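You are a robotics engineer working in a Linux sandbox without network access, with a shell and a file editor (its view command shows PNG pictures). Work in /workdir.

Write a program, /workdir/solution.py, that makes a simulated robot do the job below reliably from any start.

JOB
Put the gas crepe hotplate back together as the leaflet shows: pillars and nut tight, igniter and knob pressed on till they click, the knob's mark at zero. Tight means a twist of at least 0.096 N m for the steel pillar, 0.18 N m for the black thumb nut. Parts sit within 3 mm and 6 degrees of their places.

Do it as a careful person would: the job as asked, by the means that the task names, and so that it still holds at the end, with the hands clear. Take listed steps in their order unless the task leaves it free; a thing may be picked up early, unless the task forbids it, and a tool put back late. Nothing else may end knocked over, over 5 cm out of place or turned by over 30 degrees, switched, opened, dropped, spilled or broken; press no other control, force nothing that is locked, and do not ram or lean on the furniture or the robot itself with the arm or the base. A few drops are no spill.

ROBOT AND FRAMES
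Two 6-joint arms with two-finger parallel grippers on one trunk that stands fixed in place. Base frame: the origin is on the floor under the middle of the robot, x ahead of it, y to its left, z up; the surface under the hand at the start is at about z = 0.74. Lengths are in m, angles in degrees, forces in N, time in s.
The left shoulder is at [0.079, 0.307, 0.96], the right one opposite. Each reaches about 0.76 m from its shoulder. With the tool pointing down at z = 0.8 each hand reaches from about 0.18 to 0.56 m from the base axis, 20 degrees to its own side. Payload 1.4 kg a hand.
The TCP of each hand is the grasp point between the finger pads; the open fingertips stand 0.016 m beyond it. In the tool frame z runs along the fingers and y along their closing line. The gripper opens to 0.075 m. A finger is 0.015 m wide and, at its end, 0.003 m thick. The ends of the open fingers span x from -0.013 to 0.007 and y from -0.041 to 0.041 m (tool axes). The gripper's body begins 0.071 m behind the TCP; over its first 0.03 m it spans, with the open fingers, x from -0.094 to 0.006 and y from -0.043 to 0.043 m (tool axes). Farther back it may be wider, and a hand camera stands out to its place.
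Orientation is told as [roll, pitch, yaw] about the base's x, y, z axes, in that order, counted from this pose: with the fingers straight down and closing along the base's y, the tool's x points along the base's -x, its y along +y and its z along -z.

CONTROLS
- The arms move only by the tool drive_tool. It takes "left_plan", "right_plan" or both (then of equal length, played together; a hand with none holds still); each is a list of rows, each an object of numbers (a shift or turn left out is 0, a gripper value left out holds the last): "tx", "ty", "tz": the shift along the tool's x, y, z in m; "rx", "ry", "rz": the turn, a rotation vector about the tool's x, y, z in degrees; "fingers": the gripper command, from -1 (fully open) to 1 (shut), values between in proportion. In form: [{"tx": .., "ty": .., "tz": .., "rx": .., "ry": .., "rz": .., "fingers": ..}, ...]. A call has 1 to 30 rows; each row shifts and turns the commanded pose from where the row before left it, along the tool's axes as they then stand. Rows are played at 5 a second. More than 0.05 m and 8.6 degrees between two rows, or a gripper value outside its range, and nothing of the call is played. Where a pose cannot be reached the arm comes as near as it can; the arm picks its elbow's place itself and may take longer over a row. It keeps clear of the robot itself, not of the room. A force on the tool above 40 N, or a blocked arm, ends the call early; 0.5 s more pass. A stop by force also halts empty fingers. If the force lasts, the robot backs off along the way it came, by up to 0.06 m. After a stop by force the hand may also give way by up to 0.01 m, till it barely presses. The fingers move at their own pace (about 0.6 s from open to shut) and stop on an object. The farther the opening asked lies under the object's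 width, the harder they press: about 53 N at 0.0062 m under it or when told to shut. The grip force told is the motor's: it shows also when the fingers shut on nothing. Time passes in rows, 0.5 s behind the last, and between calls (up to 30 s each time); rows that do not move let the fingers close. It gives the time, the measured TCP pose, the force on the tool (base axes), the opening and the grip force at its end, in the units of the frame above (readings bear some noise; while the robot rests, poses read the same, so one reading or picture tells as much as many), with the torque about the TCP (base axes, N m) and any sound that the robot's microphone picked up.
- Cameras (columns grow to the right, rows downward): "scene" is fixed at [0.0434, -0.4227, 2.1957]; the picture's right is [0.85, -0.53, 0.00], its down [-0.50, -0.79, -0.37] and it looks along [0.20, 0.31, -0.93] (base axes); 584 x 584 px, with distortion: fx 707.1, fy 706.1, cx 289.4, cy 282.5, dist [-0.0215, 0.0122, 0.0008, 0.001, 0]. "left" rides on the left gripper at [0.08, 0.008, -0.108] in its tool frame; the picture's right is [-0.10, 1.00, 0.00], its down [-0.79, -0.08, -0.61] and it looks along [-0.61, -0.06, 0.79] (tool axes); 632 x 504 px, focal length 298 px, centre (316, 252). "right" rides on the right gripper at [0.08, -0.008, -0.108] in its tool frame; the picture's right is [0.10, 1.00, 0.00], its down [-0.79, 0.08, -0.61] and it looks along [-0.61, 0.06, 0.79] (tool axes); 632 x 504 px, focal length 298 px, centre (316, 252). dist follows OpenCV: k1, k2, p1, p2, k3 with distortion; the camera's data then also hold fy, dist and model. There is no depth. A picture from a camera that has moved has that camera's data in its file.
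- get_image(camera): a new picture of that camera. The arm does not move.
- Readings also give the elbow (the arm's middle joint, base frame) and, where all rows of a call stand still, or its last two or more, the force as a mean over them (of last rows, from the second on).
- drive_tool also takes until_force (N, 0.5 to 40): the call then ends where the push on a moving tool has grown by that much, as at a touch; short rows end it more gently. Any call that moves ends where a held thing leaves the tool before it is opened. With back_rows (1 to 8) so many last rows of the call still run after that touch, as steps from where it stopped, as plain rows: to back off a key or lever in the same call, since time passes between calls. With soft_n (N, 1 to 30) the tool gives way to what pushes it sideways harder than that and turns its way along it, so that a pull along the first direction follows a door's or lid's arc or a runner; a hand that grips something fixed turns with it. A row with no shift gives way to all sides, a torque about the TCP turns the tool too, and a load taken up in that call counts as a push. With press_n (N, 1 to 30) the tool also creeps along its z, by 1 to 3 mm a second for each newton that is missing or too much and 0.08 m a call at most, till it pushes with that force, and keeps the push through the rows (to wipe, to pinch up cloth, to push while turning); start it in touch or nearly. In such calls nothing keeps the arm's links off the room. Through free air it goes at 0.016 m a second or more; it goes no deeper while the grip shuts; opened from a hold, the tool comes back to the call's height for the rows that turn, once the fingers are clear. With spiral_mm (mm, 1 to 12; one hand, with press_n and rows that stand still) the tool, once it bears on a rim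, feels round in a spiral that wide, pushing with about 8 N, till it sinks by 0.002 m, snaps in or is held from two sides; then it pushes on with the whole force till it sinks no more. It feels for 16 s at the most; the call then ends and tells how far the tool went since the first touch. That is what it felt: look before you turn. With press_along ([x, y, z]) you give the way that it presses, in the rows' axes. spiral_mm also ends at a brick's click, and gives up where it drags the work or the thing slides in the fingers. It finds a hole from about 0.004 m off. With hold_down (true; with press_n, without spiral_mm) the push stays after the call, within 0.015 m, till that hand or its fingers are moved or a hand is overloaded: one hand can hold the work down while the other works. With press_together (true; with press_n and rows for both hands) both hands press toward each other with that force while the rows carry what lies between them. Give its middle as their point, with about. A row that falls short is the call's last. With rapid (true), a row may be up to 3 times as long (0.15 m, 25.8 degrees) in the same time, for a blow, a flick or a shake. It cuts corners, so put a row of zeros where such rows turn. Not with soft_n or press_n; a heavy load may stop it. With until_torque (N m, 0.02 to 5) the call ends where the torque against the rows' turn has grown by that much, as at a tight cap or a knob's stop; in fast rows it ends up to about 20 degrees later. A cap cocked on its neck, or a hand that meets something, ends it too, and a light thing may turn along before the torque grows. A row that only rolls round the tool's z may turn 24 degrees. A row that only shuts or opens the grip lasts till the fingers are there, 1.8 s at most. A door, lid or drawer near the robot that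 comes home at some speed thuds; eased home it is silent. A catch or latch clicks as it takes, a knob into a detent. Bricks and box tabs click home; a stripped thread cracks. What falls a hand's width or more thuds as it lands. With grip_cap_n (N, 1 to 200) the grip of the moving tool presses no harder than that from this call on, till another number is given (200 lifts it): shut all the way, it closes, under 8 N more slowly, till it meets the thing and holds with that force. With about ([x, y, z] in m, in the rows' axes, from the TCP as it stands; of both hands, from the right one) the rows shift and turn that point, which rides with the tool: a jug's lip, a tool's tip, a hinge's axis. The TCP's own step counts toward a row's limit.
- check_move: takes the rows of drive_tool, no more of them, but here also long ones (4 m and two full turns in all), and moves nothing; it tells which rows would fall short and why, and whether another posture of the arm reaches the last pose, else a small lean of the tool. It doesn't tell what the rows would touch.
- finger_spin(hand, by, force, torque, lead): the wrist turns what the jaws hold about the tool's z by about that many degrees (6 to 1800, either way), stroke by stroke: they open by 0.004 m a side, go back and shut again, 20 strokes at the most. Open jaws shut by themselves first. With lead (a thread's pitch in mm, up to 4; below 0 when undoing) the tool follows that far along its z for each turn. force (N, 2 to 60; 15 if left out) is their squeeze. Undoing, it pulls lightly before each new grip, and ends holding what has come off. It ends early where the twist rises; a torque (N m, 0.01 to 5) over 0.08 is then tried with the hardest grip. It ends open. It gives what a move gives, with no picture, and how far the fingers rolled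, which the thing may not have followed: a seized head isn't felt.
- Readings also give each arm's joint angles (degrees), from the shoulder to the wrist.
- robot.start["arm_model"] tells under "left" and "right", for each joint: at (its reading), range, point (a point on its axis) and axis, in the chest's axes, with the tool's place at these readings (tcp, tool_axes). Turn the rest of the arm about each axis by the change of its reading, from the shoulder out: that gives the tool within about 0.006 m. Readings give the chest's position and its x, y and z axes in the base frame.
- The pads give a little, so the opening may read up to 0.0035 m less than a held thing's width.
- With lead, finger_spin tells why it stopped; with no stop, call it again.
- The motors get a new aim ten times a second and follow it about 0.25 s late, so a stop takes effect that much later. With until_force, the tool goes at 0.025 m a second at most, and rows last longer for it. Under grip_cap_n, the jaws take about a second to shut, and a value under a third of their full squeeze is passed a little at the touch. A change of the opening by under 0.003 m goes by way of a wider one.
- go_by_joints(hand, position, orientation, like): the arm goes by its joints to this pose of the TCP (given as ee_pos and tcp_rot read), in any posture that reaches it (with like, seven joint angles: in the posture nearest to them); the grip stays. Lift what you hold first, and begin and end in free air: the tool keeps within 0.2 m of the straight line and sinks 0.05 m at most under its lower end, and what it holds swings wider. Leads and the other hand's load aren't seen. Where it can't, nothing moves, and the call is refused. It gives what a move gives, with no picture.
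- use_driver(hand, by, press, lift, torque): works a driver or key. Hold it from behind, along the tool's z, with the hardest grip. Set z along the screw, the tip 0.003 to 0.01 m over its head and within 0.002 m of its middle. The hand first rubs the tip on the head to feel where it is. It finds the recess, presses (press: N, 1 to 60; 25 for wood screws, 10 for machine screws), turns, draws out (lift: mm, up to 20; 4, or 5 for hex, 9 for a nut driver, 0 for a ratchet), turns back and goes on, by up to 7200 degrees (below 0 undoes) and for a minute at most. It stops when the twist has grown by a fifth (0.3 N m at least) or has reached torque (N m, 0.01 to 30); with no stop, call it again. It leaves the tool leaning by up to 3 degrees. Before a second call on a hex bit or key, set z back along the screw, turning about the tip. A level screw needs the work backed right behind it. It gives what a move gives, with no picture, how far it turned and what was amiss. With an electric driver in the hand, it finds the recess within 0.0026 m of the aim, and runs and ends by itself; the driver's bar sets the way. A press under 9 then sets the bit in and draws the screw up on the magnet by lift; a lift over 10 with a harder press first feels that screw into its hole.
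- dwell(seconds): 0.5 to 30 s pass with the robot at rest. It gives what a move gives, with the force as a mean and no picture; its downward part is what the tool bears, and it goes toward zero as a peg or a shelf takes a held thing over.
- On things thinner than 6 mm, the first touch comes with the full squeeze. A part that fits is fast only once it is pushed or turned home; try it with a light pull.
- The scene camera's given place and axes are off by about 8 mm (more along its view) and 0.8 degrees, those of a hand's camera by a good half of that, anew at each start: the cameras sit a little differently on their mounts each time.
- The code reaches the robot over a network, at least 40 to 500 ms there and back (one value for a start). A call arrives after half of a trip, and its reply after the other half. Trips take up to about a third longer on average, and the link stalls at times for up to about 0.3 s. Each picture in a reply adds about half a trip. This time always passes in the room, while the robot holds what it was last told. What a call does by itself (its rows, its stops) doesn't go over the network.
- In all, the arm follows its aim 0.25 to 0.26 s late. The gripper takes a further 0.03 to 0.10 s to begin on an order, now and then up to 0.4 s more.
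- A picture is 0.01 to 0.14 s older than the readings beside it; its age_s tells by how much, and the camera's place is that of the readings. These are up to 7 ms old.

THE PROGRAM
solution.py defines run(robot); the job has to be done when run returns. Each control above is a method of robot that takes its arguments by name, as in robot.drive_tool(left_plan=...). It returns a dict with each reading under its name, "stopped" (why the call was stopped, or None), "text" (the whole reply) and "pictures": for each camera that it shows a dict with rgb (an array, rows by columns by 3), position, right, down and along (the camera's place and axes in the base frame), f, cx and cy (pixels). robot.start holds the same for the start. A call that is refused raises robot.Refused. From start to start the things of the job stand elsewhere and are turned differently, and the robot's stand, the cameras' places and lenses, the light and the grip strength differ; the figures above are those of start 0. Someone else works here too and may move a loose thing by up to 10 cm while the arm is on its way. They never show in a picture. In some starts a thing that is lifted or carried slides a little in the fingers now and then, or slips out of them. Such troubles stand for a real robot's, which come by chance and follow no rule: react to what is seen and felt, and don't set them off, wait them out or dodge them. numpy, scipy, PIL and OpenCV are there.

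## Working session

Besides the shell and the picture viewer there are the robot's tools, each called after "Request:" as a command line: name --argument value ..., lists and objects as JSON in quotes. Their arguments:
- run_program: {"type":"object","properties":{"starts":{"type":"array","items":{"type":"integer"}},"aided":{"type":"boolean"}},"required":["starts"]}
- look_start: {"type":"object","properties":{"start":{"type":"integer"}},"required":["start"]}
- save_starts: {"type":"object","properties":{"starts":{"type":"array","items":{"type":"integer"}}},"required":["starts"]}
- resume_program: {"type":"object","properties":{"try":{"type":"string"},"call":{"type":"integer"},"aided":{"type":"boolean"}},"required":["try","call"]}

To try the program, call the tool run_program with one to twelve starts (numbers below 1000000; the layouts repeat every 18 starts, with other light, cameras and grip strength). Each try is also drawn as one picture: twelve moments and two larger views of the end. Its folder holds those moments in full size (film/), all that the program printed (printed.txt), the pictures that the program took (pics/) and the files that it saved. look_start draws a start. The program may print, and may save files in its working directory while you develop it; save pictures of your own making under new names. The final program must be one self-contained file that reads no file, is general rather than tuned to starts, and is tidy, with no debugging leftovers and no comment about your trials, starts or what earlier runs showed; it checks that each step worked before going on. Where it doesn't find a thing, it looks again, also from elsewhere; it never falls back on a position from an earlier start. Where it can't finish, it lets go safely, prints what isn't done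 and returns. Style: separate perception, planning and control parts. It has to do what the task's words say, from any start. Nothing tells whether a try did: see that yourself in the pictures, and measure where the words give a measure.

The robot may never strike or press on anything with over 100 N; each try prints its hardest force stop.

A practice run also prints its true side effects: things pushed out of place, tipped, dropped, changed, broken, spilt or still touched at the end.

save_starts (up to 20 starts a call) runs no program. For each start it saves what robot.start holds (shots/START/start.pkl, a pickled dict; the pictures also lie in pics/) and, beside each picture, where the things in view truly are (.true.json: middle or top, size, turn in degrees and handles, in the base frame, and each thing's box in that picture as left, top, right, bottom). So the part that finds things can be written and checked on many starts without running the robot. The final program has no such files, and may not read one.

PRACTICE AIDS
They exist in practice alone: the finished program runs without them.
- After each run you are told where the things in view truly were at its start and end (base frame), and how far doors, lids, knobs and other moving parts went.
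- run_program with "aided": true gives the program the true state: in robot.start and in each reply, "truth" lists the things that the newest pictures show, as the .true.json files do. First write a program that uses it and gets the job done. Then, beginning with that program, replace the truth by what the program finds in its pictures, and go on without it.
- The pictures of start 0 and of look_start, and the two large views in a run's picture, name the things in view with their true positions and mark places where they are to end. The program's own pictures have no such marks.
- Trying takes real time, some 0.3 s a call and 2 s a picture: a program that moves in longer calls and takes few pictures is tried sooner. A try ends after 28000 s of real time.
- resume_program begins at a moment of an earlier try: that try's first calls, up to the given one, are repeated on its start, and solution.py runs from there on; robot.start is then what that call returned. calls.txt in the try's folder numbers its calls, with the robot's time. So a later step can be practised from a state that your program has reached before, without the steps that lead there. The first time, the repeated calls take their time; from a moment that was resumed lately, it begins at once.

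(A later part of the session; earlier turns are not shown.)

View /workdir/view/a.png

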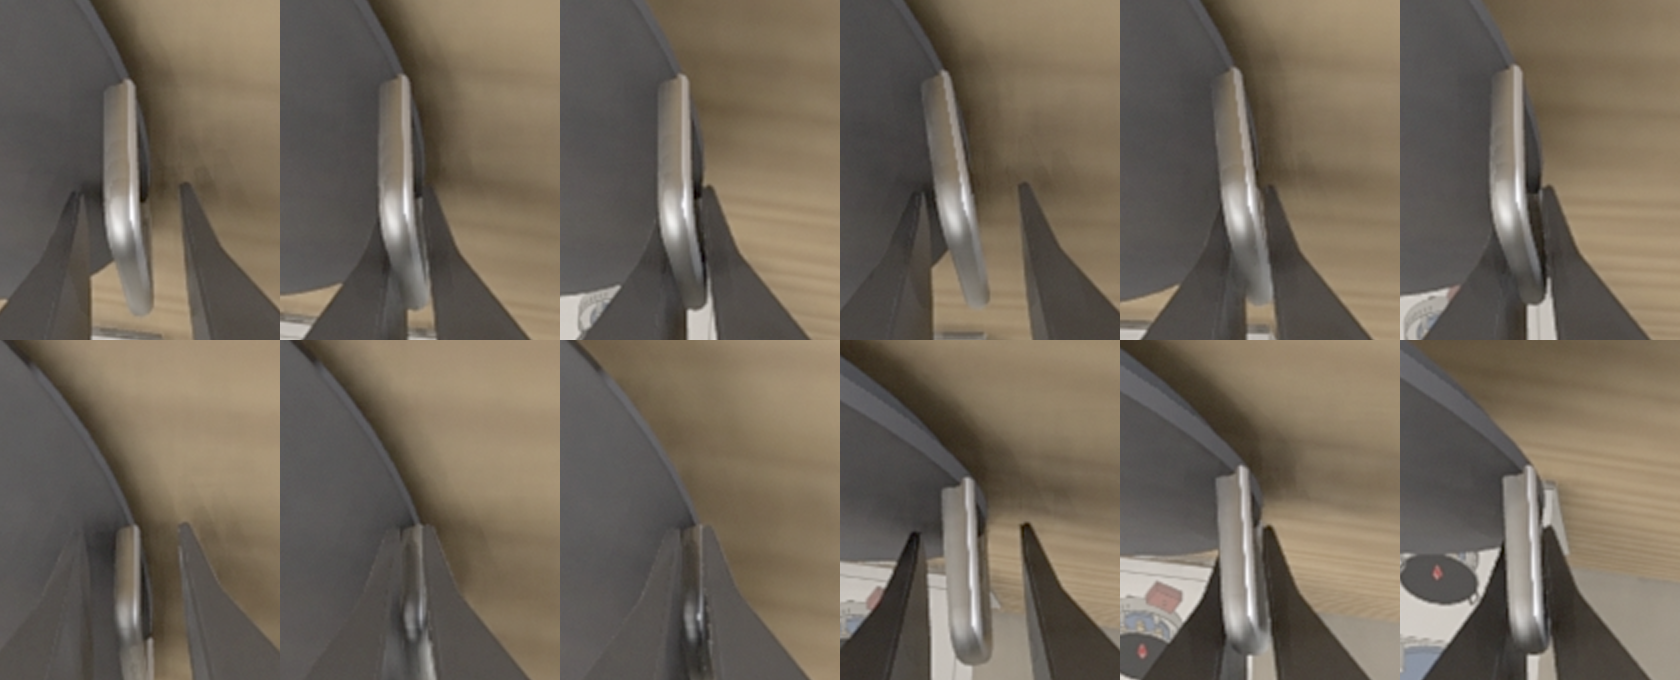

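```bash
cd /workdir; ls; wc -l src/*.py dev/*.py; cat src/head.py src/a_kin.py
```

```text
dev
pics
runs
shots
solution.py
src
start0
view
  174 src/a_kin.py
  243 src/b_vision.py
  101 src/c_shapes.py
  177 src/d_calib.py
    8 src/head.py
  122 src/m_motion.py
    3 dev/build.py
   40 dev/common.py
   23 dev/ex1.py
   22 dev/ex2.py
   37 dev/ex3.py
   30 dev/exA.py
   22 dev/exB.py
   26 dev/exC.py
   53 dev/exlib.py
   19 dev/fing.py
   48 dev/fing2.py
   49 dev/fit1.py
   29 dev/geo0.py
   10 dev/geo1.py
   72 dev/geo2.py
   43 dev/geo3.py
   28 dev/geo4.py
   16 dev/geo5.py
   34 dev/geo6.py
   30 dev/geo7.py
   35 dev/kin.py
   21 dev/kin0.py
   13 dev/lay.py
   11 dev/load.py
   26 dev/pnp0.py
   52 dev/pnp1.py
   33 dev/rec.py
   17 dev/t1.py
   18 dev/t2.py
   12 dev/t3.py
   33 dev/t4.py
   17 dev/t5.py
   14 dev/t_cal.py
 1761 total
import itertools
import math
from types import SimpleNamespace

import cv2
import numpy as np
from scipy.spatial.transform import Rotation

# ======================================================================================
# Geometry and kinematics
# ======================================================================================

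UP = np.array([0.0, 0.0, 1.0])
TOOL_DOWN = np.diag([-1.0, 1.0, -1.0])
HANDS = ("left", "right")
SIDE = {"left": 1.0, "right": -1.0}
OTHER = {"left": "right", "right": "left"}
JOINT_RANGE = np.array([[-148, 173], [-88, 118], [2, 175], [-88, 88], [2, 178], [-118, 118]], float)
UPPER_ARM = 0.264
FOREARM = np.array([0.245, 0.0, 0.06])
FOREARM_LENGTH = float(np.linalg.norm(FOREARM))
FOREARM_BEND = math.degrees(math.atan2(FOREARM[2], FOREARM[0]))
WRIST_LINK = 0.074
WRIST_TO_TCP = np.array([0.044, 0.0, 0.1664])
MAX_OPENING = 0.075


def rot_x(deg):
    c, s = math.cos(math.radians(deg)), math.sin(math.radians(deg))
    return np.array([[1, 0, 0], [0, c, -s], [0, s, c]])


def rot_y(deg):
    c, s = math.cos(math.radians(deg)), math.sin(math.radians(deg))
    return np.array([[c, 0, s], [0, 1, 0], [-s, 0, c]])


def rot_z(deg):
    c, s = math.cos(math.radians(deg)), math.sin(math.radians(deg))
    return np.array([[c, -s, 0], [s, c, 0], [0, 0, 1]])


def rot_vec(deg):
    """Rotation matrix of a rotation vector given in degrees."""
    return cv2.Rodrigues(np.radians(np.asarray(deg, float)))[0]


def vec_of(R):
    """Rotation vector, in degrees, of a rotation matrix."""
    return np.degrees(Rotation.from_matrix(R).as_rotvec())


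def unit(v):
    v = np.asarray(v, float)
    return v / np.maximum(np.linalg.norm(v, axis=-1, keepdims=True), 1e-12)


def length(v):
    return float(np.linalg.norm(v))


def wrap(deg, period=360.0):
    return (deg + period / 2) % period - period / 2


def heading(v):
    return math.degrees(math.atan2(v[1], v[0]))


def bearing(deg):
    return np.array([math.cos(math.radians(deg)), math.sin(math.radians(deg)), 0.0])


def angle_between(a, b):
    return math.degrees(math.acos(float(np.clip(unit(a) @ unit(b), -1, 1))))


def turn_onto(a, b):
    """The smallest rotation that takes direction a to direction b."""
    return rot_vec(unit(np.cross(a, b)) * angle_between(a, b))


class Pose:
    """A rigid transform: position p and axes R."""

    def __init__(self, p=(0.0, 0.0, 0.0), R=None):
        self.p = np.array(p, float)
        self.R = np.eye(3) if R is None else np.array(R, float)

    def __matmul__(self, other):
        return Pose(self.p + self.R @ other.p, self.R @ other.R)

    def inv(self):
        return Pose(-self.R.T @ self.p, self.R.T)

    def apply(self, points):
        return np.asarray(points, float) @ self.R.T + self.p

    def shifted(self, by):
        return Pose(self.p + by, self.R)

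    def raised(self, by):
        return Pose(self.p + UP * by, self.R)

    def turned(self, R, about):
        return Pose(about + R @ (self.p - about), R @ self.R)

    def nudged(self, x):
        """Shifted by x[:3] (mm) and turned by x[3:] (degrees), both in the parent's axes."""
        return Pose(self.p + np.asarray(x[:3]) / 1000, rot_vec(x[3:6]) @ self.R)

    def minus(self, other):
        """The nudge that leads from other to this pose."""
        return np.r_[(self.p - other.p) * 1000, vec_of(self.R @ other.R.T)]

    def blend(self, other, t):
        return self.nudged(other.minus(self) * t)

    @property
    def yaw(self):
        return heading(self.R[:, 0])

    @property
    def tilt(self):
        return angle_between(self.R[:, 2], UP)


def arm_base(hand):
    return np.array([0.06, 0.3 * SIDE[hand], 0.96])


def arm_chain(hand, q):
    """Shoulder, elbow, wrist pitch joint, wrist centre and tool pose for six joint angles."""
    s = SIDE[hand]
    swivel = rot_z(-s * q[0])
    shoulder = arm_base(hand) + swivel[:, 0] * 0.02
    elbow = shoulder + swivel @ rot_y(q[1])[:, 2] * UPPER_ARM
    knuckle = elbow + swivel @ rot_y(q[1] + q[2] - 90) @ FOREARM
    pitched = swivel @ rot_y(q[1] + q[2] + q[3] - 180)
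    wrist = knuckle - pitched[:, 2] * WRIST_LINK
    R = pitched @ rot_x(s * (q[4] - 90)) @ rot_z(s * q[5]) @ TOOL_DOWN
    return shoulder, elbow, knuckle, wrist, Pose(wrist + R @ WRIST_TO_TCP, R)


def forward(hand, q):
    return arm_chain(hand, q)[4]


def inverse(hand, tool):
    """Joint angles (elbow up) for a tool pose; a pose too far off gives the stretched arm."""
    s = SIDE[hand]
    w = tool.p - tool.R @ WRIST_TO_TCP - arm_base(hand)
    swivel = heading(w)
    M = rot_z(-swivel) @ tool.R @ TOOL_DOWN
    pitch = math.degrees(math.atan2(M[0, 2], M[2, 2]))
    lean = -math.degrees(math.asin(float(np.clip(M[1, 2], -1, 1))))
    roll = math.degrees(math.atan2(M[1, 0], M[1, 1]))
    ahead = math.hypot(w[0], w[1]) - 0.02 + WRIST_LINK * math.sin(math.radians(pitch))
    above = w[2] + WRIST_LINK * math.cos(math.radians(pitch))
    c = (ahead ** 2 + above ** 2 - UPPER_ARM ** 2 - FOREARM_LENGTH ** 2) / (2 * UPPER_ARM * FOREARM_LENGTH)
    c = min(1.0, max(-1.0, c))
    bend = math.acos(c)
    q2 = math.degrees(math.atan2(ahead, above)
                      - math.atan2(FOREARM_LENGTH * math.sin(bend), UPPER_ARM + FOREARM_LENGTH * c))
    q3 = math.degrees(bend) + FOREARM_BEND
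    return np.array([-s * swivel, q2, q3, pitch + 180 - q2 - q3, 90 + s * lean, s * roll])


def joint_margin(q):
    """Degrees left to the nearest joint limit or to the stretched elbow."""
    return float(min((q - JOINT_RANGE[:, 0]).min(), (JOINT_RANGE[:, 1] - q).min(), (q[2] - FOREARM_BEND - 8) / 2))


def read_pose(reply, hand):
    roll, pitch, yaw = reply[hand + "_tcp_rot"]
    return Pose(reply[hand + "_ee_pos"], rot_z(yaw) @ rot_y(pitch) @ rot_x(roll) @ TOOL_DOWN)


def tool_axes(yaw, lean=0.0):
    """Axes of a tool whose fingers lean by so many degrees from straight down toward the heading yaw."""
    return rot_z(yaw) @ rot_y(-lean) @ TOOL_DOWN
```

```bash
cd /workdir; cat src/b_vision.py src/c_shapes.py
```

```text
# ======================================================================================
# Perception: pictures, outlines and edge fitting
# ======================================================================================

def nearest_rotation(M):
    u, _, vt = np.linalg.svd(M)
    return u @ vt


def stated_mount(hand):
    """The hand camera in its tool frame, as the robot's data state it."""
    s = SIDE[hand]
    axes = np.array([[-0.0975 * s, 0.99525, 0.0], [-0.78715, -0.0771 * s, -0.612], [-0.6091, -0.0597 * s, 0.7909]])
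    return Pose([0.0798, 0.00783 * s, -0.10836 + 0.00023 * s], nearest_rotation(axes.T))


MOUNT = {hand: stated_mount(hand) for hand in HANDS}

# Pictures are held as brightness, red minus blue, and red minus green. An edge style is a
# weight for each of these, and whether the weighted value must fall from inside to outside.
CHANNELS = np.array([[1 / 3, 1 / 3, 1 / 3], [1, 0, -1], [1, -1, 0]], np.float32)
ANY_EDGE = (1.0, 0.8, 0.8, 0)
HUE_EDGE = (0.25, 1.0, 1.0, 0)
BRIGHT_EDGE = (1.0, 0.0, 0.0, 1)
DARK_EDGE = (-1.0, 0.0, 0.0, 1)
BRASS_EDGE = (-0.3, 1.0, 0.0, 1)
RED_EDGE = (-0.3, 0.0, 1.0, 1)
BLUE_EDGE = (0.0, -1.0, 0.0, 1)
GREY_EDGE = (0.0, -1.0, -0.5, 1)


class View:
    """One hand-camera picture with the joint readings at which it was taken."""

    def __init__(self, picture, hand, opening):
        self.hand, self.opening = hand, opening
        self.rgb = np.asarray(picture["rgb"], np.float32)
        self.height, self.width = self.rgb.shape[:2]
        self.f, self.centre = float(picture["f"]), np.array([picture["cx"], picture["cy"]], float) - 0.5
        self.image = cv2.GaussianBlur(self.rgb @ CHANNELS.T, (0, 0), 0.7)
        axes = nearest_rotation(np.array([picture["right"], picture["down"], picture["along"]], float).T)
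        self.camera = Pose(picture["position"], axes)
        self.q = inverse(hand, self.camera @ MOUNT[hand].inv())
        self.clear = np.ones((self.height, self.width), np.uint8)
        self.blurred = {}

    def smooth(self, width):
        if width <= 1.5:
            return self.image
        if width not in self.blurred:
            self.blurred[width] = cv2.GaussianBlur(self.image, (0, 0), width / 3)
        return self.blurred[width]

    def pixels(self, points):
        """Pixels of points given in the camera's axes."""
        return points[..., :2] / np.maximum(points[..., 2:], 0.01) * self.f + self.centre

    def project(self, points):
        return self.pixels((np.asarray(points, float) - self.camera.p) @ self.camera.R)

    def rays(self, uv):
        xy = (np.asarray(uv, float) - self.centre) / self.f
        return np.concatenate([xy, np.ones_like(xy[..., :1])], -1) @ self.camera.R.T

    def on_level(self, uv, z):
        """Where the rays through these pixels meet the level plane at height z."""
        d = self.rays(uv)
        return self.camera.p + d * ((z - self.camera.p[2]) / np.minimum(d[..., 2:], -1e-3))

    def shows(self, uv):
        u, v = np.rint(uv[..., 0]).astype(int), np.rint(uv[..., 1]).astype(int)
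        inside = (u > 1) & (v > 1) & (u < self.width - 2) & (v < self.height - 2)
        return inside & (self.clear[np.clip(v, 0, self.height - 1), np.clip(u, 0, self.width - 1)] > 0)

    def sample(self, uv, image=None):
        flat = np.ascontiguousarray(uv, np.float32).reshape(-1, 2)
        count = len(flat)
        flat = np.pad(flat, ((0, -count % 1024 if count else 1024), (0, 0))).reshape(-1, 1024, 2)
        image = self.image if image is None else image
        values = cv2.remap(image, flat, None, cv2.INTER_LINEAR, borderMode=cv2.BORDER_REPLICATE)
        return values.reshape(-1, *image.shape[2:])[:count].reshape(uv.shape[:-1] + image.shape[2:])

    def cover(self, points, margin=2):
        """Marks the hull of these points (camera axes) as hidden."""
        hull = cv2.convexHull(np.rint(np.clip(self.pixels(points), -3000, 3000)).astype(np.int32))
        cv2.fillConvexPoly(self.clear, hull, 0)
        cv2.polylines(self.clear, [hull], True, 0, 2 * margin + 1)


class Outline:
    """Edge samples of a shape: points, tangents, outward directions and edge styles."""

    def __init__(self, points, tangents, outward, style):
        self.points = np.asarray(points, float).reshape(-1, 3)
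        self.tangents = np.broadcast_to(tangents, self.points.shape)
        self.outward = np.broadcast_to(outward, self.points.shape)
        self.style = np.broadcast_to(np.asarray(style, np.float32), (len(self.points), 4))

    def __add__(self, other):
        return Outline(*(np.concatenate(pair) for pair in zip(self.fields(), other.fields())))

    def __len__(self):
        return len(self.points)

    def fields(self):
        return self.points, self.tangents, self.outward, self.style

    def where(self, keep):
        return Outline(*(field[keep] for field in self.fields()))

    def moved(self, pose):
        return Outline(pose.apply(self.points), self.tangents @ pose.R.T, self.outward @ pose.R.T, self.style)


def joined(outlines):
    return Outline(*(np.concatenate(fields) for fields in zip(*(o.fields() for o in outlines))))


def circle(radius, z, style, count, start=0.0, end=360.0, centre=(0.0, 0.0)):
    a = np.radians(start + (end - start) * (np.arange(count) + 0.5) / count)
    radial = np.stack([np.cos(a), np.sin(a), 0 * a], 1)
    return Outline(radial * radius + [centre[0], centre[1], z], np.cross(UP, radial), radial, style)


def segment(a, b, outward, style, count):
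    a, b = np.asarray(a, float), np.asarray(b, float)
    t = (np.arange(count)[:, None] + 0.5) / count
    return Outline(a + (b - a) * t, unit(b - a), outward, style)


def polygon(corners, z, style, count):
    """A level polygon, its corners listed counter-clockwise."""
    corners = np.c_[corners, np.full(len(corners), z)]
    return joined([segment(a, b, np.cross(b - a, UP), style, count)
                   for a, b in zip(corners, np.roll(corners, -1, 0))])


def facing_arc(eye, radius, centre=(0.0, 0.0)):
    """Heading and half width of the side of an upright cylinder that the eye sees."""
    d = eye[:2] - np.asarray(centre)
    return heading(d), math.degrees(math.acos(min(1.0, radius / max(length(d), 1e-6))))


def flanks(eye, radius, low, high, style, count, centre=(0.0, 0.0)):
    """The two straight silhouette lines of an upright cylinder."""
    toward, half = facing_arc(eye, radius, centre)
    lines = []
    for n in (bearing(toward - half), bearing(toward + half)):
        foot = n * radius + [centre[0], centre[1], 0]
        lines.append(segment(foot + UP * low, foot + UP * high, n, style, count))
    return joined(lines)


def edge_normals(view, outline):
    """Pixels and outward picture normals of an outline given in the camera's axes."""
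    uv = view.pixels(outline.points)
    along = unit(view.pixels(outline.points + outline.tangents * 1e-4) - uv)
    normal = along[..., ::-1] * [1, -1]
    out = view.pixels(outline.points + unit(outline.outward) * 1e-4) - uv
    return uv, normal * np.where((normal * out).sum(-1, keepdims=True) < 0, -1, 1)


def edge_strength(step, style):
    """Strength of colour steps (inside minus outside) for each sample's style."""
    weighted = step * style[..., :3]
    return np.where(style[..., 3] > 0, np.maximum(weighted.sum(-1), 0), np.sqrt((weighted ** 2).sum(-1)))


class Edges:
    """Edges found in a view beside the samples of an outline."""

    def __init__(self, view, outline, to_camera, reach):
        seen = outline.moved(to_camera)
        uv, normal = edge_normals(view, seen)
        keep = view.shows(uv) & (seen.points[:, 2] > 0.02)
        uv, normal, style = uv[keep], normal[keep], outline.style[keep]
        steps = np.arange(-reach - 1, reach + 1.01, 0.5)
        line = uv[:, None] + normal[:, None] * steps[:, None]
        side = (normal[:, ::-1] * [1, -1])[:, None] * 1.2
        profile = (view.sample(line) + view.sample(line + side) + view.sample(line - side)) / 3
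        strength = edge_strength(profile[:, :-2] - profile[:, 2:], style[:, None]) * view.shows(line[:, 1:-1])
        inner = strength[:, 1:-1]
        peaks = inner * (inner >= strength[:, :-2]) * (inner >= strength[:, 2:])
        best = np.argmax(peaks * np.exp(-0.7 * (steps[2:-2] / reach) ** 2), 1)
        rows = np.arange(len(uv))
        before, at, after = (strength[rows, best + k] for k in range(3))
        offset = steps[2:-2][best] + 0.25 * np.clip((before - after) / np.minimum(before - 2 * at + after, -1e-6), -1, 1)
        self.view, self.kept = view, keep
        self.points, self.normal = outline.points[keep], normal
        self.found = uv + normal * offset[:, None]
        self.weight = np.clip((peaks[rows, best] - 1.5) / 5.0, 0, 1)

    def misses(self, to_camera):
        return ((self.view.pixels(to_camera.apply(self.points)) - self.found) * self.normal).sum(1)

    def support(self, to_camera, within=1.0):
        """How many samples lie on a clear edge."""
        return float((self.weight * (np.abs(self.misses(to_camera)) < within)).sum())


def fit_edges(sights, x, mean, spread, reaches, noise=0.6):
    """Fits parameters x so that outlines lie on the edges of their views.

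    A sight is (view, outline for an eye, camera-from-shape pose for parameters). The prior is
    mean and spread. Returns the parameters, the information of the edges alone, and the number
    of samples that agree and that were in sight."""
    x, spread = np.array(x, float), np.asarray(spread, float)
    prior = np.diag(1 / spread ** 2)
    for reach in reaches:
        found = [(Edges(view, outline(place(x).inv().p), place(x), reach), place) for view, outline, place in sights]
        weight = np.concatenate([edges.weight for edges, _ in found])

        def misses(at):
            return np.concatenate([edges.misses(place(at)) for edges, place in found])

        r = misses(x)
        J = np.stack([(misses(x + step) - r) / 0.01 for step in np.eye(len(x)) * 0.01], 1)
        dx = np.zeros(len(x))
        for scale in np.geomspace(reach / 1.5, max(reach / 6, 0.45), 6):
            w = weight / (1 + ((r + J @ dx) / scale) ** 2) ** 2 / max(noise, scale) ** 2
            information = J.T @ (J * w[:, None])
            dx = -np.linalg.solve(information + prior, J.T @ (w * r) + prior @ (x - mean))
        x = x + dx
    agree = sum(edges.support(place(x)) for edges, place in found)
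    return x, information, agree, len(weight)


def edge_score(view, uv, normal, style, width, full=14.0):
    """For each sample, 0 to 1: is there an edge within about width pixels? NaN where hidden."""
    image = view.smooth(width)
    step = view.sample(uv - normal * width, image) - view.sample(uv + normal * width, image)
    return np.where(view.shows(uv), np.minimum(edge_strength(step, style) / full, 1), np.nan)


def placement_scores(view, outline, poses, width, unseen=0.3):
    """Mean edge score of an outline at each of many camera-from-shape poses."""
    R, p = np.array([pose.R for pose in poses]), np.array([pose.p for pose in poses])
    seen = SimpleNamespace(points=outline.points @ R.transpose(0, 2, 1) + p[:, None],
                           tangents=outline.tangents @ R.transpose(0, 2, 1),
                           outward=outline.outward @ R.transpose(0, 2, 1))
    uv, normal = edge_normals(view, seen)
    return np.nan_to_num(edge_score(view, uv, normal, outline.style, width), nan=unseen).mean(1)

# ======================================================================================
# Perception: the shapes of the gripper and of the hotplate's body
# ======================================================================================

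# The body's frame stands on the table under the centre post; its x points away from the red box.
PAN_RADIUS, PAN_WALL, PAN_FLOOR, PAN_RIM = 0.116, 0.1102, 0.040, 0.070
STUD_CIRCLE, STUD_TOP, PIN_TOP = 0.097, 0.050, 0.052
STUD_HEADINGS, PIN_HEADING = (0, 120, 240), 180
HEX_TOP, POST_TOP = 0.080, 0.094
BOX_FRONT, BOX_HALF_WIDTH, BOX_TOP = 0.1779, 0.036, 0.040
SPINDLE, SPINDLE_TOP = (-0.150, 0.0), 0.0535
YELLOW_ON_RED = (0.0, 1.0, -1.0, 1)


def finger_outline(opening):
    """Silhouette of both fingers in the tool frame."""
    heights = np.array([10, 0, -10, -20, -35, -50]) / 1000
    thickness = np.array([3.47, 4.74, 6.04, 9.45, 14.75, 19.92]) / 1000
    parts = []
    for s in (-1, 1):
        y = s * (opening / 2 + 0.00108)
        parts.append(segment((-0.0221, y, 0.0013), (-0.0472, y, -0.0377), (0, -s, 0), ANY_EDGE, 14))
        outer = np.c_[0.0057 - 0.057 * heights, y + s * thickness, heights - 0.0027]
        parts += [segment(a, b, (0, s, 0), ANY_EDGE, 4) for a, b in zip(outer, outer[1:])]
        parts.append(segment((0.0027, y + s * 0.0006, 0.0193), (0.0027, y + s * 0.0014, 0.0193),
                             UP, (-1, -0.5, 0, 1), 2))
    return joined(parts)


def cover_gripper(view, mount, margin=3):
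    to_camera = mount.inv()
    for s in (-1, 1):
        y = view.opening / 2
        tip = [(0.003, 0, 0.02), (0.003, 0.004, 0.02), (-0.012, 0, 0.016)]
        waist = [(0.007, 0.0075, -0.013), (0.007, 0, -0.013), (-0.033, 0, -0.013)]
        root = [(0.009, 0.022, -0.053), (0.011, 0.023, -0.075), (0.011, 0, -0.075), (-0.07, 0, -0.07)]
        for piece in (tip + waist, waist + root):
            view.cover(to_camera.apply([(x, s * (y + d), z) for x, d, z in piece]), margin)
    view.cover(to_camera.apply(list(itertools.product((0.013, -0.09), (-0.066, 0.066), (-0.066, -0.12)))), margin)


def pan_hides(points, eye):
    """Which points (body frame) the pan's wall hides from the eye."""
    t = (PAN_RIM - points[:, 2]) / np.maximum(eye[2] - points[:, 2], 1e-3)
    crossing = np.linalg.norm((points + (eye - points) * t[:, None])[:, :2], axis=1)
    inside = np.linalg.norm(points[:, :2], axis=1) < PAN_RADIUS - 0.001
    return (points[:, 2] < PAN_RIM - 0.001) & np.where(inside, crossing > PAN_WALL, crossing < PAN_RADIUS + 0.003)


def rim_outline():
    return circle(PAN_RADIUS, PAN_RIM, HUE_EDGE, 120)


def pan_outline(eye, bare):
    """The round features of the body; the post and the floor's edge only while the pan is bare."""
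    parts, toward = [rim_outline()], heading(eye)
    if bare:
        parts.append(circle(PAN_WALL, 0.0404, BRIGHT_EDGE, 24, toward + 125, toward + 235))
        if length(eye[:2]) > 0.03:
            parts += [flanks(eye, 0.006, 0.043, 0.058, BRASS_EDGE, 5), flanks(eye, 0.0027, 0.087, 0.092, BRASS_EDGE, 2),
                      circle(0.006, 0.0404, BRASS_EDGE, 5, toward - 60, toward + 60),
                      circle(0.0024, 0.0938, BRASS_EDGE, 4, toward + 120, toward + 240)]
    outline = joined(parts)
    return outline.where(~pan_hides(outline.points, eye))


def box_outline(eye):
    """The red box with its white marks and the knob's spindle."""
    ring = circle(1.0, 0.0, BRIGHT_EDGE, 10)
    oval = [0.0047, 0.0033, 1.0]
    parts = [polygon([(-0.1567, -0.0273), (-0.1505, -0.0323), (-0.1367, -0.0273), (-0.1505, -0.0223)], BOX_TOP, BRIGHT_EDGE, 3),
             polygon([(-0.1553, 0.0272), (-0.1512, 0.0242), (-0.1436, 0.0272), (-0.1512, 0.0302)], BOX_TOP, BRIGHT_EDGE, 2),
             Outline(ring.points * oval + [-0.1736, 0, BOX_TOP], unit(ring.tangents * oval), ring.outward, BRIGHT_EDGE)]
    if eye[0] > -BOX_FRONT:
        parts.append(segment((-BOX_FRONT, -0.032, BOX_TOP), (-BOX_FRONT, 0.032, BOX_TOP), (-1, 0, 0), RED_EDGE, 12))
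    for s in (-1, 1):
        if eye[1] * s < BOX_HALF_WIDTH - 0.005:
            y = s * BOX_HALF_WIDTH
            parts.append(segment((-0.174, y, BOX_TOP), (-0.13, y, BOX_TOP), (0, s, 0), RED_EDGE, 10))
    toward = heading(eye[:2] - SPINDLE)
    parts += [flanks(eye, 0.0033, 0.047, 0.052, YELLOW_ON_RED, 2, SPINDLE),
              circle(0.0033, SPINDLE_TOP, YELLOW_ON_RED, 5, toward + 110, toward + 250, SPINDLE)]
    outline = joined(parts)
    return outline.where(~pan_hides(outline.points, eye))


def find_red_box(view, table):
    """Where the largest patch of the box's red lies in this view, or None."""
    r, g, b = np.moveaxis(cv2.GaussianBlur(view.rgb, (0, 0), 1.5) + 4, -1, 0)
    red = ((r > 1.55 * g) & (r - g > 18) & (g - b < 0.3 * (r - g)) & (view.clear > 0)).astype(np.uint8)
    count, labels = cv2.connectedComponents(cv2.morphologyEx(red, cv2.MORPH_OPEN, np.ones((5, 5), np.uint8)))
    best, best_area = None, 0.0012
    for label in range(1, count):
        v, u = np.nonzero(labels == label)
        spots = view.on_level(np.c_[u, v], table + 0.03)
        depth = (spots - view.camera.p) @ view.camera.R[:, 2]
        area = float(((depth / view.f) ** 2).sum())
        if area > best_area and depth.max() < 0.9:
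            best, best_area = np.median(spots, 0), area
    return best
```

```bash
cd /workdir; cat src/d_calib.py src/m_motion.py
```

```text
# ======================================================================================
# Perception: calibration of arms and cameras, and the pose of the hotplate's body
# ======================================================================================

NOMINAL_TABLE = 0.74
JOINT_SPREAD = [1.2, 0.8, 1.0, 2.2, 2.2, 2.5]
MOUNT_SPREAD = [4.0, 3.0, 5.0, 0.4, 0.4, 0.3]
PICTURE_SPREAD = np.array([0.55, 0.55, 0.4, 0.13, 0.13, 0.15])


class Calibration:
    """Least-squares estimate of each arm's joint offsets and camera mount, of the table's
    height, and of the body's place. The body gets new unknowns whenever it may have moved.
    Lengths in the state are in mm, angles in degrees."""

    SLOT = {"left": 0, "right": 12}
    TABLE = 24

    def __init__(self):
        self.x = np.zeros(25)
        self.terms = []
        self.covariance = None
        self.body_slot = None
        self.bare = True
        spread = np.r_[JOINT_SPREAD, MOUNT_SPREAD, JOINT_SPREAD, MOUNT_SPREAD, 3.0]
        self.add(np.arange(25), lambda x: x / spread)

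    def add(self, slots, residual):
        self.terms.append(SimpleNamespace(slots=np.asarray(slots), residual=residual, J=None, r=None))
        self.solve()

    def solve(self, afresh=False):
        """One Gauss-Newton step; terms keep their linearisation unless afresh."""
        H, b = np.zeros((len(self.x),) * 2), np.zeros(len(self.x))
        for term in self.terms:
            x = self.x[term.slots]
            if term.J is None or afresh:
                r = term.residual(x)
                term.J = np.stack([(term.residual(x + d) - r) / 0.01 for d in np.eye(len(x)) * 0.01], 1)
                term.r = r - term.J @ x
            H[np.ix_(term.slots, term.slots)] += term.J.T @ term.J
            b[term.slots] += term.J.T @ term.r
        self.covariance = np.linalg.inv(H)
        self.x = -self.covariance @ b

    def arm_state(self, hand):
        return self.x[self.SLOT[hand]:self.SLOT[hand] + 12]

    def offsets(self, hand):
        return self.arm_state(hand)[:6]

    def mount(self, hand):
        return MOUNT[hand].nudged(self.arm_state(hand)[6:])

    @property
    def table(self):
        return NOMINAL_TABLE + self.x[self.TABLE] / 1000

    @staticmethod
    def body_pose(table, place):
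        return Pose([place[0] / 1000, place[1] / 1000, NOMINAL_TABLE + table / 1000], rot_z(place[2]))

    @property
    def body(self):
        return self.body_pose(self.x[self.TABLE], self.x[self.body_slot:self.body_slot + 3])

    def put_body(self, pose, shift, turn):
        """The body now stands near this pose, within shift mm and turn degrees."""
        mean = np.array([pose.p[0] * 1000, pose.p[1] * 1000, pose.yaw])
        self.body_slot = len(self.x)
        self.x = np.r_[self.x, mean]
        self.add(self.body_slot + np.arange(3), lambda x: (x - mean) / [shift, shift, turn])

    def loosen_body(self, shift, turn):
        """The body may have been nudged by about shift mm and turn degrees."""
        old, self.body_slot = self.body_slot, len(self.x)
        self.x = np.r_[self.x, self.x[old:old + 3]]
        self.add(np.r_[old:old + 3, self.body_slot:self.body_slot + 3],
                 lambda x: (x[3:] - x[:3]) / [shift, shift, turn])

    def place_view(self, view):
        """Gives the view its calibrated camera pose and masks the gripper."""
        view.mount = self.mount(view.hand)
        view.camera = forward(view.hand, view.q + self.offsets(view.hand)) @ view.mount
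        view.clear[:] = 1
        cover_gripper(view, view.mount)
        return view

    def learn_mount(self, views):
        """Measures where the camera sits from the fingers' outline in views of one empty hand."""
        hand = views[0].hand
        for view in views:
            view.clear[:] = 1
        sights = [(view, lambda eye, w=view.opening: finger_outline(w), lambda x: MOUNT[hand].nudged(x).inv())
                  for view in views]
        guesses = [[x, y, z, 0, 0, 0] for x, y, z in itertools.product((-4, 4), (-3, 3), (-6, 6))]
        fits = [fit_edges(sights[:2], guess, 0, MOUNT_SPREAD, (16, 10, 6, 4, 2)) for guess in guesses]
        x, information, agree, count = fit_edges(sights, max(fits, key=lambda f: f[2])[0], 0, MOUNT_SPREAD, (4, 3, 2))
        if agree > 0.6 * count:
            weights = self.weights(information, np.array([0.6, 0.4, 0.6, 0.3, 0.3, 0.2]))
            self.add(self.SLOT[hand] + np.arange(6, 12), lambda mount: weights @ (mount - x))
        for view in views:
            self.place_view(view)
        return agree > 0.6 * count

    @staticmethod
    def weights(information, noise):
        covariance = np.linalg.inv(information + np.eye(6) * 1e-4) + np.diag(noise ** 2)
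        return np.linalg.cholesky(np.linalg.inv(covariance)).T

    def view_slots(self, hand):
        return np.r_[self.SLOT[hand]:self.SLOT[hand] + 12, self.TABLE, self.body_slot:self.body_slot + 3]

    def camera_on_body(self, hand, q, x):
        """The camera in the body's frame, drawn back to the stated TCP so that turns pivot there."""
        camera = forward(hand, q + x[:6]) @ MOUNT[hand].nudged(x[6:12])
        return self.body_pose(x[12], x[13:]).inv() @ camera @ MOUNT[hand].inv()

    def expectation(self, view):
        """Where the view's camera should be on the body, and the covariance of that."""
        slots = self.view_slots(view.hand)
        x = self.x[slots]
        expected = self.camera_on_body(view.hand, view.q, x)
        J = np.stack([self.camera_on_body(view.hand, view.q, x + d).minus(expected) / 0.01
                      for d in np.eye(len(x)) * 0.01], 1)
        return expected, J @ self.covariance[np.ix_(slots, slots)] @ J.T + np.diag(PICTURE_SPREAD ** 2)

    def sight_body(self, view, learn=True, slack=0.0):
        """Fits the body in a view and corrects the view's camera pose. Tells whether it fitted.

        Slack is an extra uncertainty, in mm and half as many degrees, as under a load."""
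        hand = view.hand
        expected, covariance = self.expectation(view)
        root = np.linalg.cholesky(covariance + np.diag([1, 1, 1, 0.25, 0.25, 0.25]) * slack ** 2)

        def place(z):
            return (expected.nudged(root @ z) @ MOUNT[hand]).inv()

        def pan(eye):
            return pan_outline(eye, self.bare)

        def whole(eye):
            return pan(eye) + box_outline(eye)

        z, unit_spread = np.zeros(6), np.full(6, 1.5)
        rim = rim_outline().points[::10]
        doubt = max(np.abs(view.pixels(place(d).apply(rim)) - view.pixels(place(z).apply(rim))).mean() for d in np.eye(6))
        if doubt > 2.0:
            z = self.search_body(view, place, pan, doubt)
        z, information, agree, count = fit_edges([(view, whole, place)], z, 0, unit_spread, (4, 3, 2, 2), 0.5)
        if agree < max(25, 0.45 * count) or length(z) > 7:
            return False
        measured = expected.nudged(root @ z)
        if learn:
            inverse_root = np.linalg.inv(root)
            weights = self.weights(inverse_root.T @ information @ inverse_root, PICTURE_SPREAD)
            q = view.q
            self.add(self.view_slots(hand), lambda x: weights @ self.camera_on_body(hand, q, x).minus(measured))
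        view.camera = self.body @ measured @ MOUNT[hand]
        return True

    @staticmethod
    def search_body(view, place, pan, doubt):
        """A wide search: first the round pan, then its turn from the red box."""
        guesses = np.random.default_rng(0).normal(size=(int(np.clip(doubt ** 2 * 6, 100, 2500)), 6)) * 1.3
        eye = place(np.zeros(6)).inv().p
        width = 4 if doubt > 6 else 2
        scores = placement_scores(view, pan(eye) + box_outline(eye), [place(z) for z in guesses], width)
        reaches = (12, 8, 5, 3) if doubt > 6 else (6, 4, 3)
        fits = [fit_edges([(view, pan, place)], guesses[i], 0, np.full(6, 1.5), reaches) for i in np.argsort(-scores)[:4]]
        z, information = max(fits, key=lambda f: f[2] - 0.2 * f[0] @ f[0])[:2]
        loosest = np.linalg.eigh(information)[1][:, 0]
        turns = [z + loosest * (t - z @ loosest) for t in np.linspace(-4, 4, 81)]
        box = box_outline(place(z).inv().p)
        scores = placement_scores(view, box, [place(t) for t in turns], 1.5) - np.linspace(-4, 4, 81) ** 2 * 0.004
        return turns[int(np.argmax(scores))]

# ======================================================================================
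# Control: moving the arms
# ======================================================================================

ROW_SHIFT, ROW_TURN, ROWS_PER_CALL = 0.045, 8.0, 30
ROW_KEYS = ("tx", "ty", "tz", "rx", "ry", "rz")
STIFFNESS = np.radians([80.0, 80.0, 80.0, 10.0, 10.0, 10.0])
DITHER = np.array([0.3, 0.8, -0.7, 0.6, 0.6, 0.5])


def fingers_for(opening):
    return float(np.clip(1 - 2 * opening / MAX_OPENING, -1, 1))


def strain(hand, q, force, point):
    """How far beyond q the joints must aim to exert a force at a point (tool frame), in degrees."""
    here = forward(hand, q).apply(point)
    levers = np.array([forward(hand, q + d).apply(point) - here for d in np.eye(6) * 0.01]) / math.radians(0.01)
    return levers @ force / STIFFNESS


class Arm:
    """One arm. All poses given to it and told by it are true ones, corrected by the calibration.

    The joints stick within a few tenths of a degree of their aim. A fading dither leaves them in
    the middle of that play, where the readings also tell where the aim is."""

    def __init__(self, robot, hand, calibration):
        self.robot, self.hand, self.calibration = robot, hand, calibration
        self.absorb(robot.start)
        self.aim = self.read
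        self.load = None

    def absorb(self, reply):
        self.reply = reply
        self.read = read_pose(reply, self.hand)
        self.opening = reply[self.hand + "_width"]
        self.force = np.array(reply.get(self.hand + "_mean force", reply[self.hand + "_wrist_force"]))
        return reply

    def true_joints(self, reading):
        return inverse(self.hand, reading) + self.calibration.offsets(self.hand)

    def reading_at(self, q):
        return forward(self.hand, q - self.calibration.offsets(self.hand))

    @property
    def q(self):
        return self.true_joints(self.read)

    @property
    def pose(self):
        return forward(self.hand, self.q)

    def rows(self, joints, shift=ROW_SHIFT, turn=ROW_TURN):
        """Rows that lead the aim through these joint angles; the aim is taken to follow them."""
        rows, q = [], self.true_joints(self.aim)
        for goal in joints:
            for count in itertools.count(1):
                chain = [self.aim] + [self.reading_at(q + (goal - q) * (k + 1) / count) for k in range(count)]
                steps = [a.inv() @ b for a, b in zip(chain, chain[1:])]
                if all(length(step.p) <= shift and length(vec_of(step.R)) <= turn for step in steps):
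                    break
            rows += [dict(zip(ROW_KEYS, map(float, np.r_[step.p, vec_of(step.R)]))) for step in steps]
            self.aim, q = chain[-1], goal
        return rows

    def play(self, rows, **options):
        for first in range(0, len(rows), ROWS_PER_CALL):
            plan = {self.hand + "_plan": rows[first:first + ROWS_PER_CALL]}
            if self.absorb(self.robot.drive_tool(**plan, **options))["stopped"]:
                self.aim = self.read
                break
        return self.reply["stopped"]

    def joints(self, poses):
        return [self.loaded(inverse(self.hand, pose)) for pose in poses]

    def loaded(self, q):
        return q if self.load is None else q + strain(self.hand, q, *self.load)

    def anchor(self):
        self.aim = self.reading_at(self.loaded(self.q))

    def move(self, *poses, opening=None, shift=ROW_SHIFT, turn=ROW_TURN, rest=0, **options):
        rows = self.rows(self.joints(poses), shift, turn) + [{} for _ in range(rest)]
        if opening is not None:
            rows[0]["fingers"] = fingers_for(opening)
        return self.play(rows, **options)

    def line(self, goal, step=0.02):
        q = self.true_joints(self.aim)
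        start = forward(self.hand, 2 * q - self.loaded(q))
        count = max(1, math.ceil(length(goal.p - start.p) / step))
        return [start.blend(goal, (k + 1) / count) for k in range(count)]

    def settle(self, *poses, within=0.8, tries=3):
        """Moves in free air through these poses and brings the tool exactly to the last."""
        goal, joints = poses[-1], self.joints(poses)
        for _ in range(tries):
            fading = [joints[-1] + DITHER * size * (-1) ** k for k, size in enumerate(np.linspace(1, 0.25, 8))]
            if self.play(self.rows(joints + fading + joints[-1:])):
                return False
            self.anchor()
            joints = joints[-1:]
            miss = goal.minus(self.pose)
            if length(miss * [1, 1, 0.5, 1, 1, 0.5]) < within:
                return True
        return False

    def creep(self, goal, step=0.001, shake=0.6, rest=0, **options):
        """A slow straight move; a steady dither keeps the joints from sticking."""
        joints = self.joints(self.line(goal, step))
        shaken = [q + DITHER * shake * (-1) ** k for k, q in enumerate(joints)]
        return self.play(self.rows(shaken + joints[-1:]) + [{} for _ in range(rest)], **options)

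    def set_fingers(self, opening, **options):
        return self.play([{"fingers": fingers_for(opening)}], **options)

    def picture(self):
        view = View(self.robot.get_image(camera=self.hand)["pictures"][self.hand], self.hand, self.opening)
        return self.calibration.place_view(view)
```

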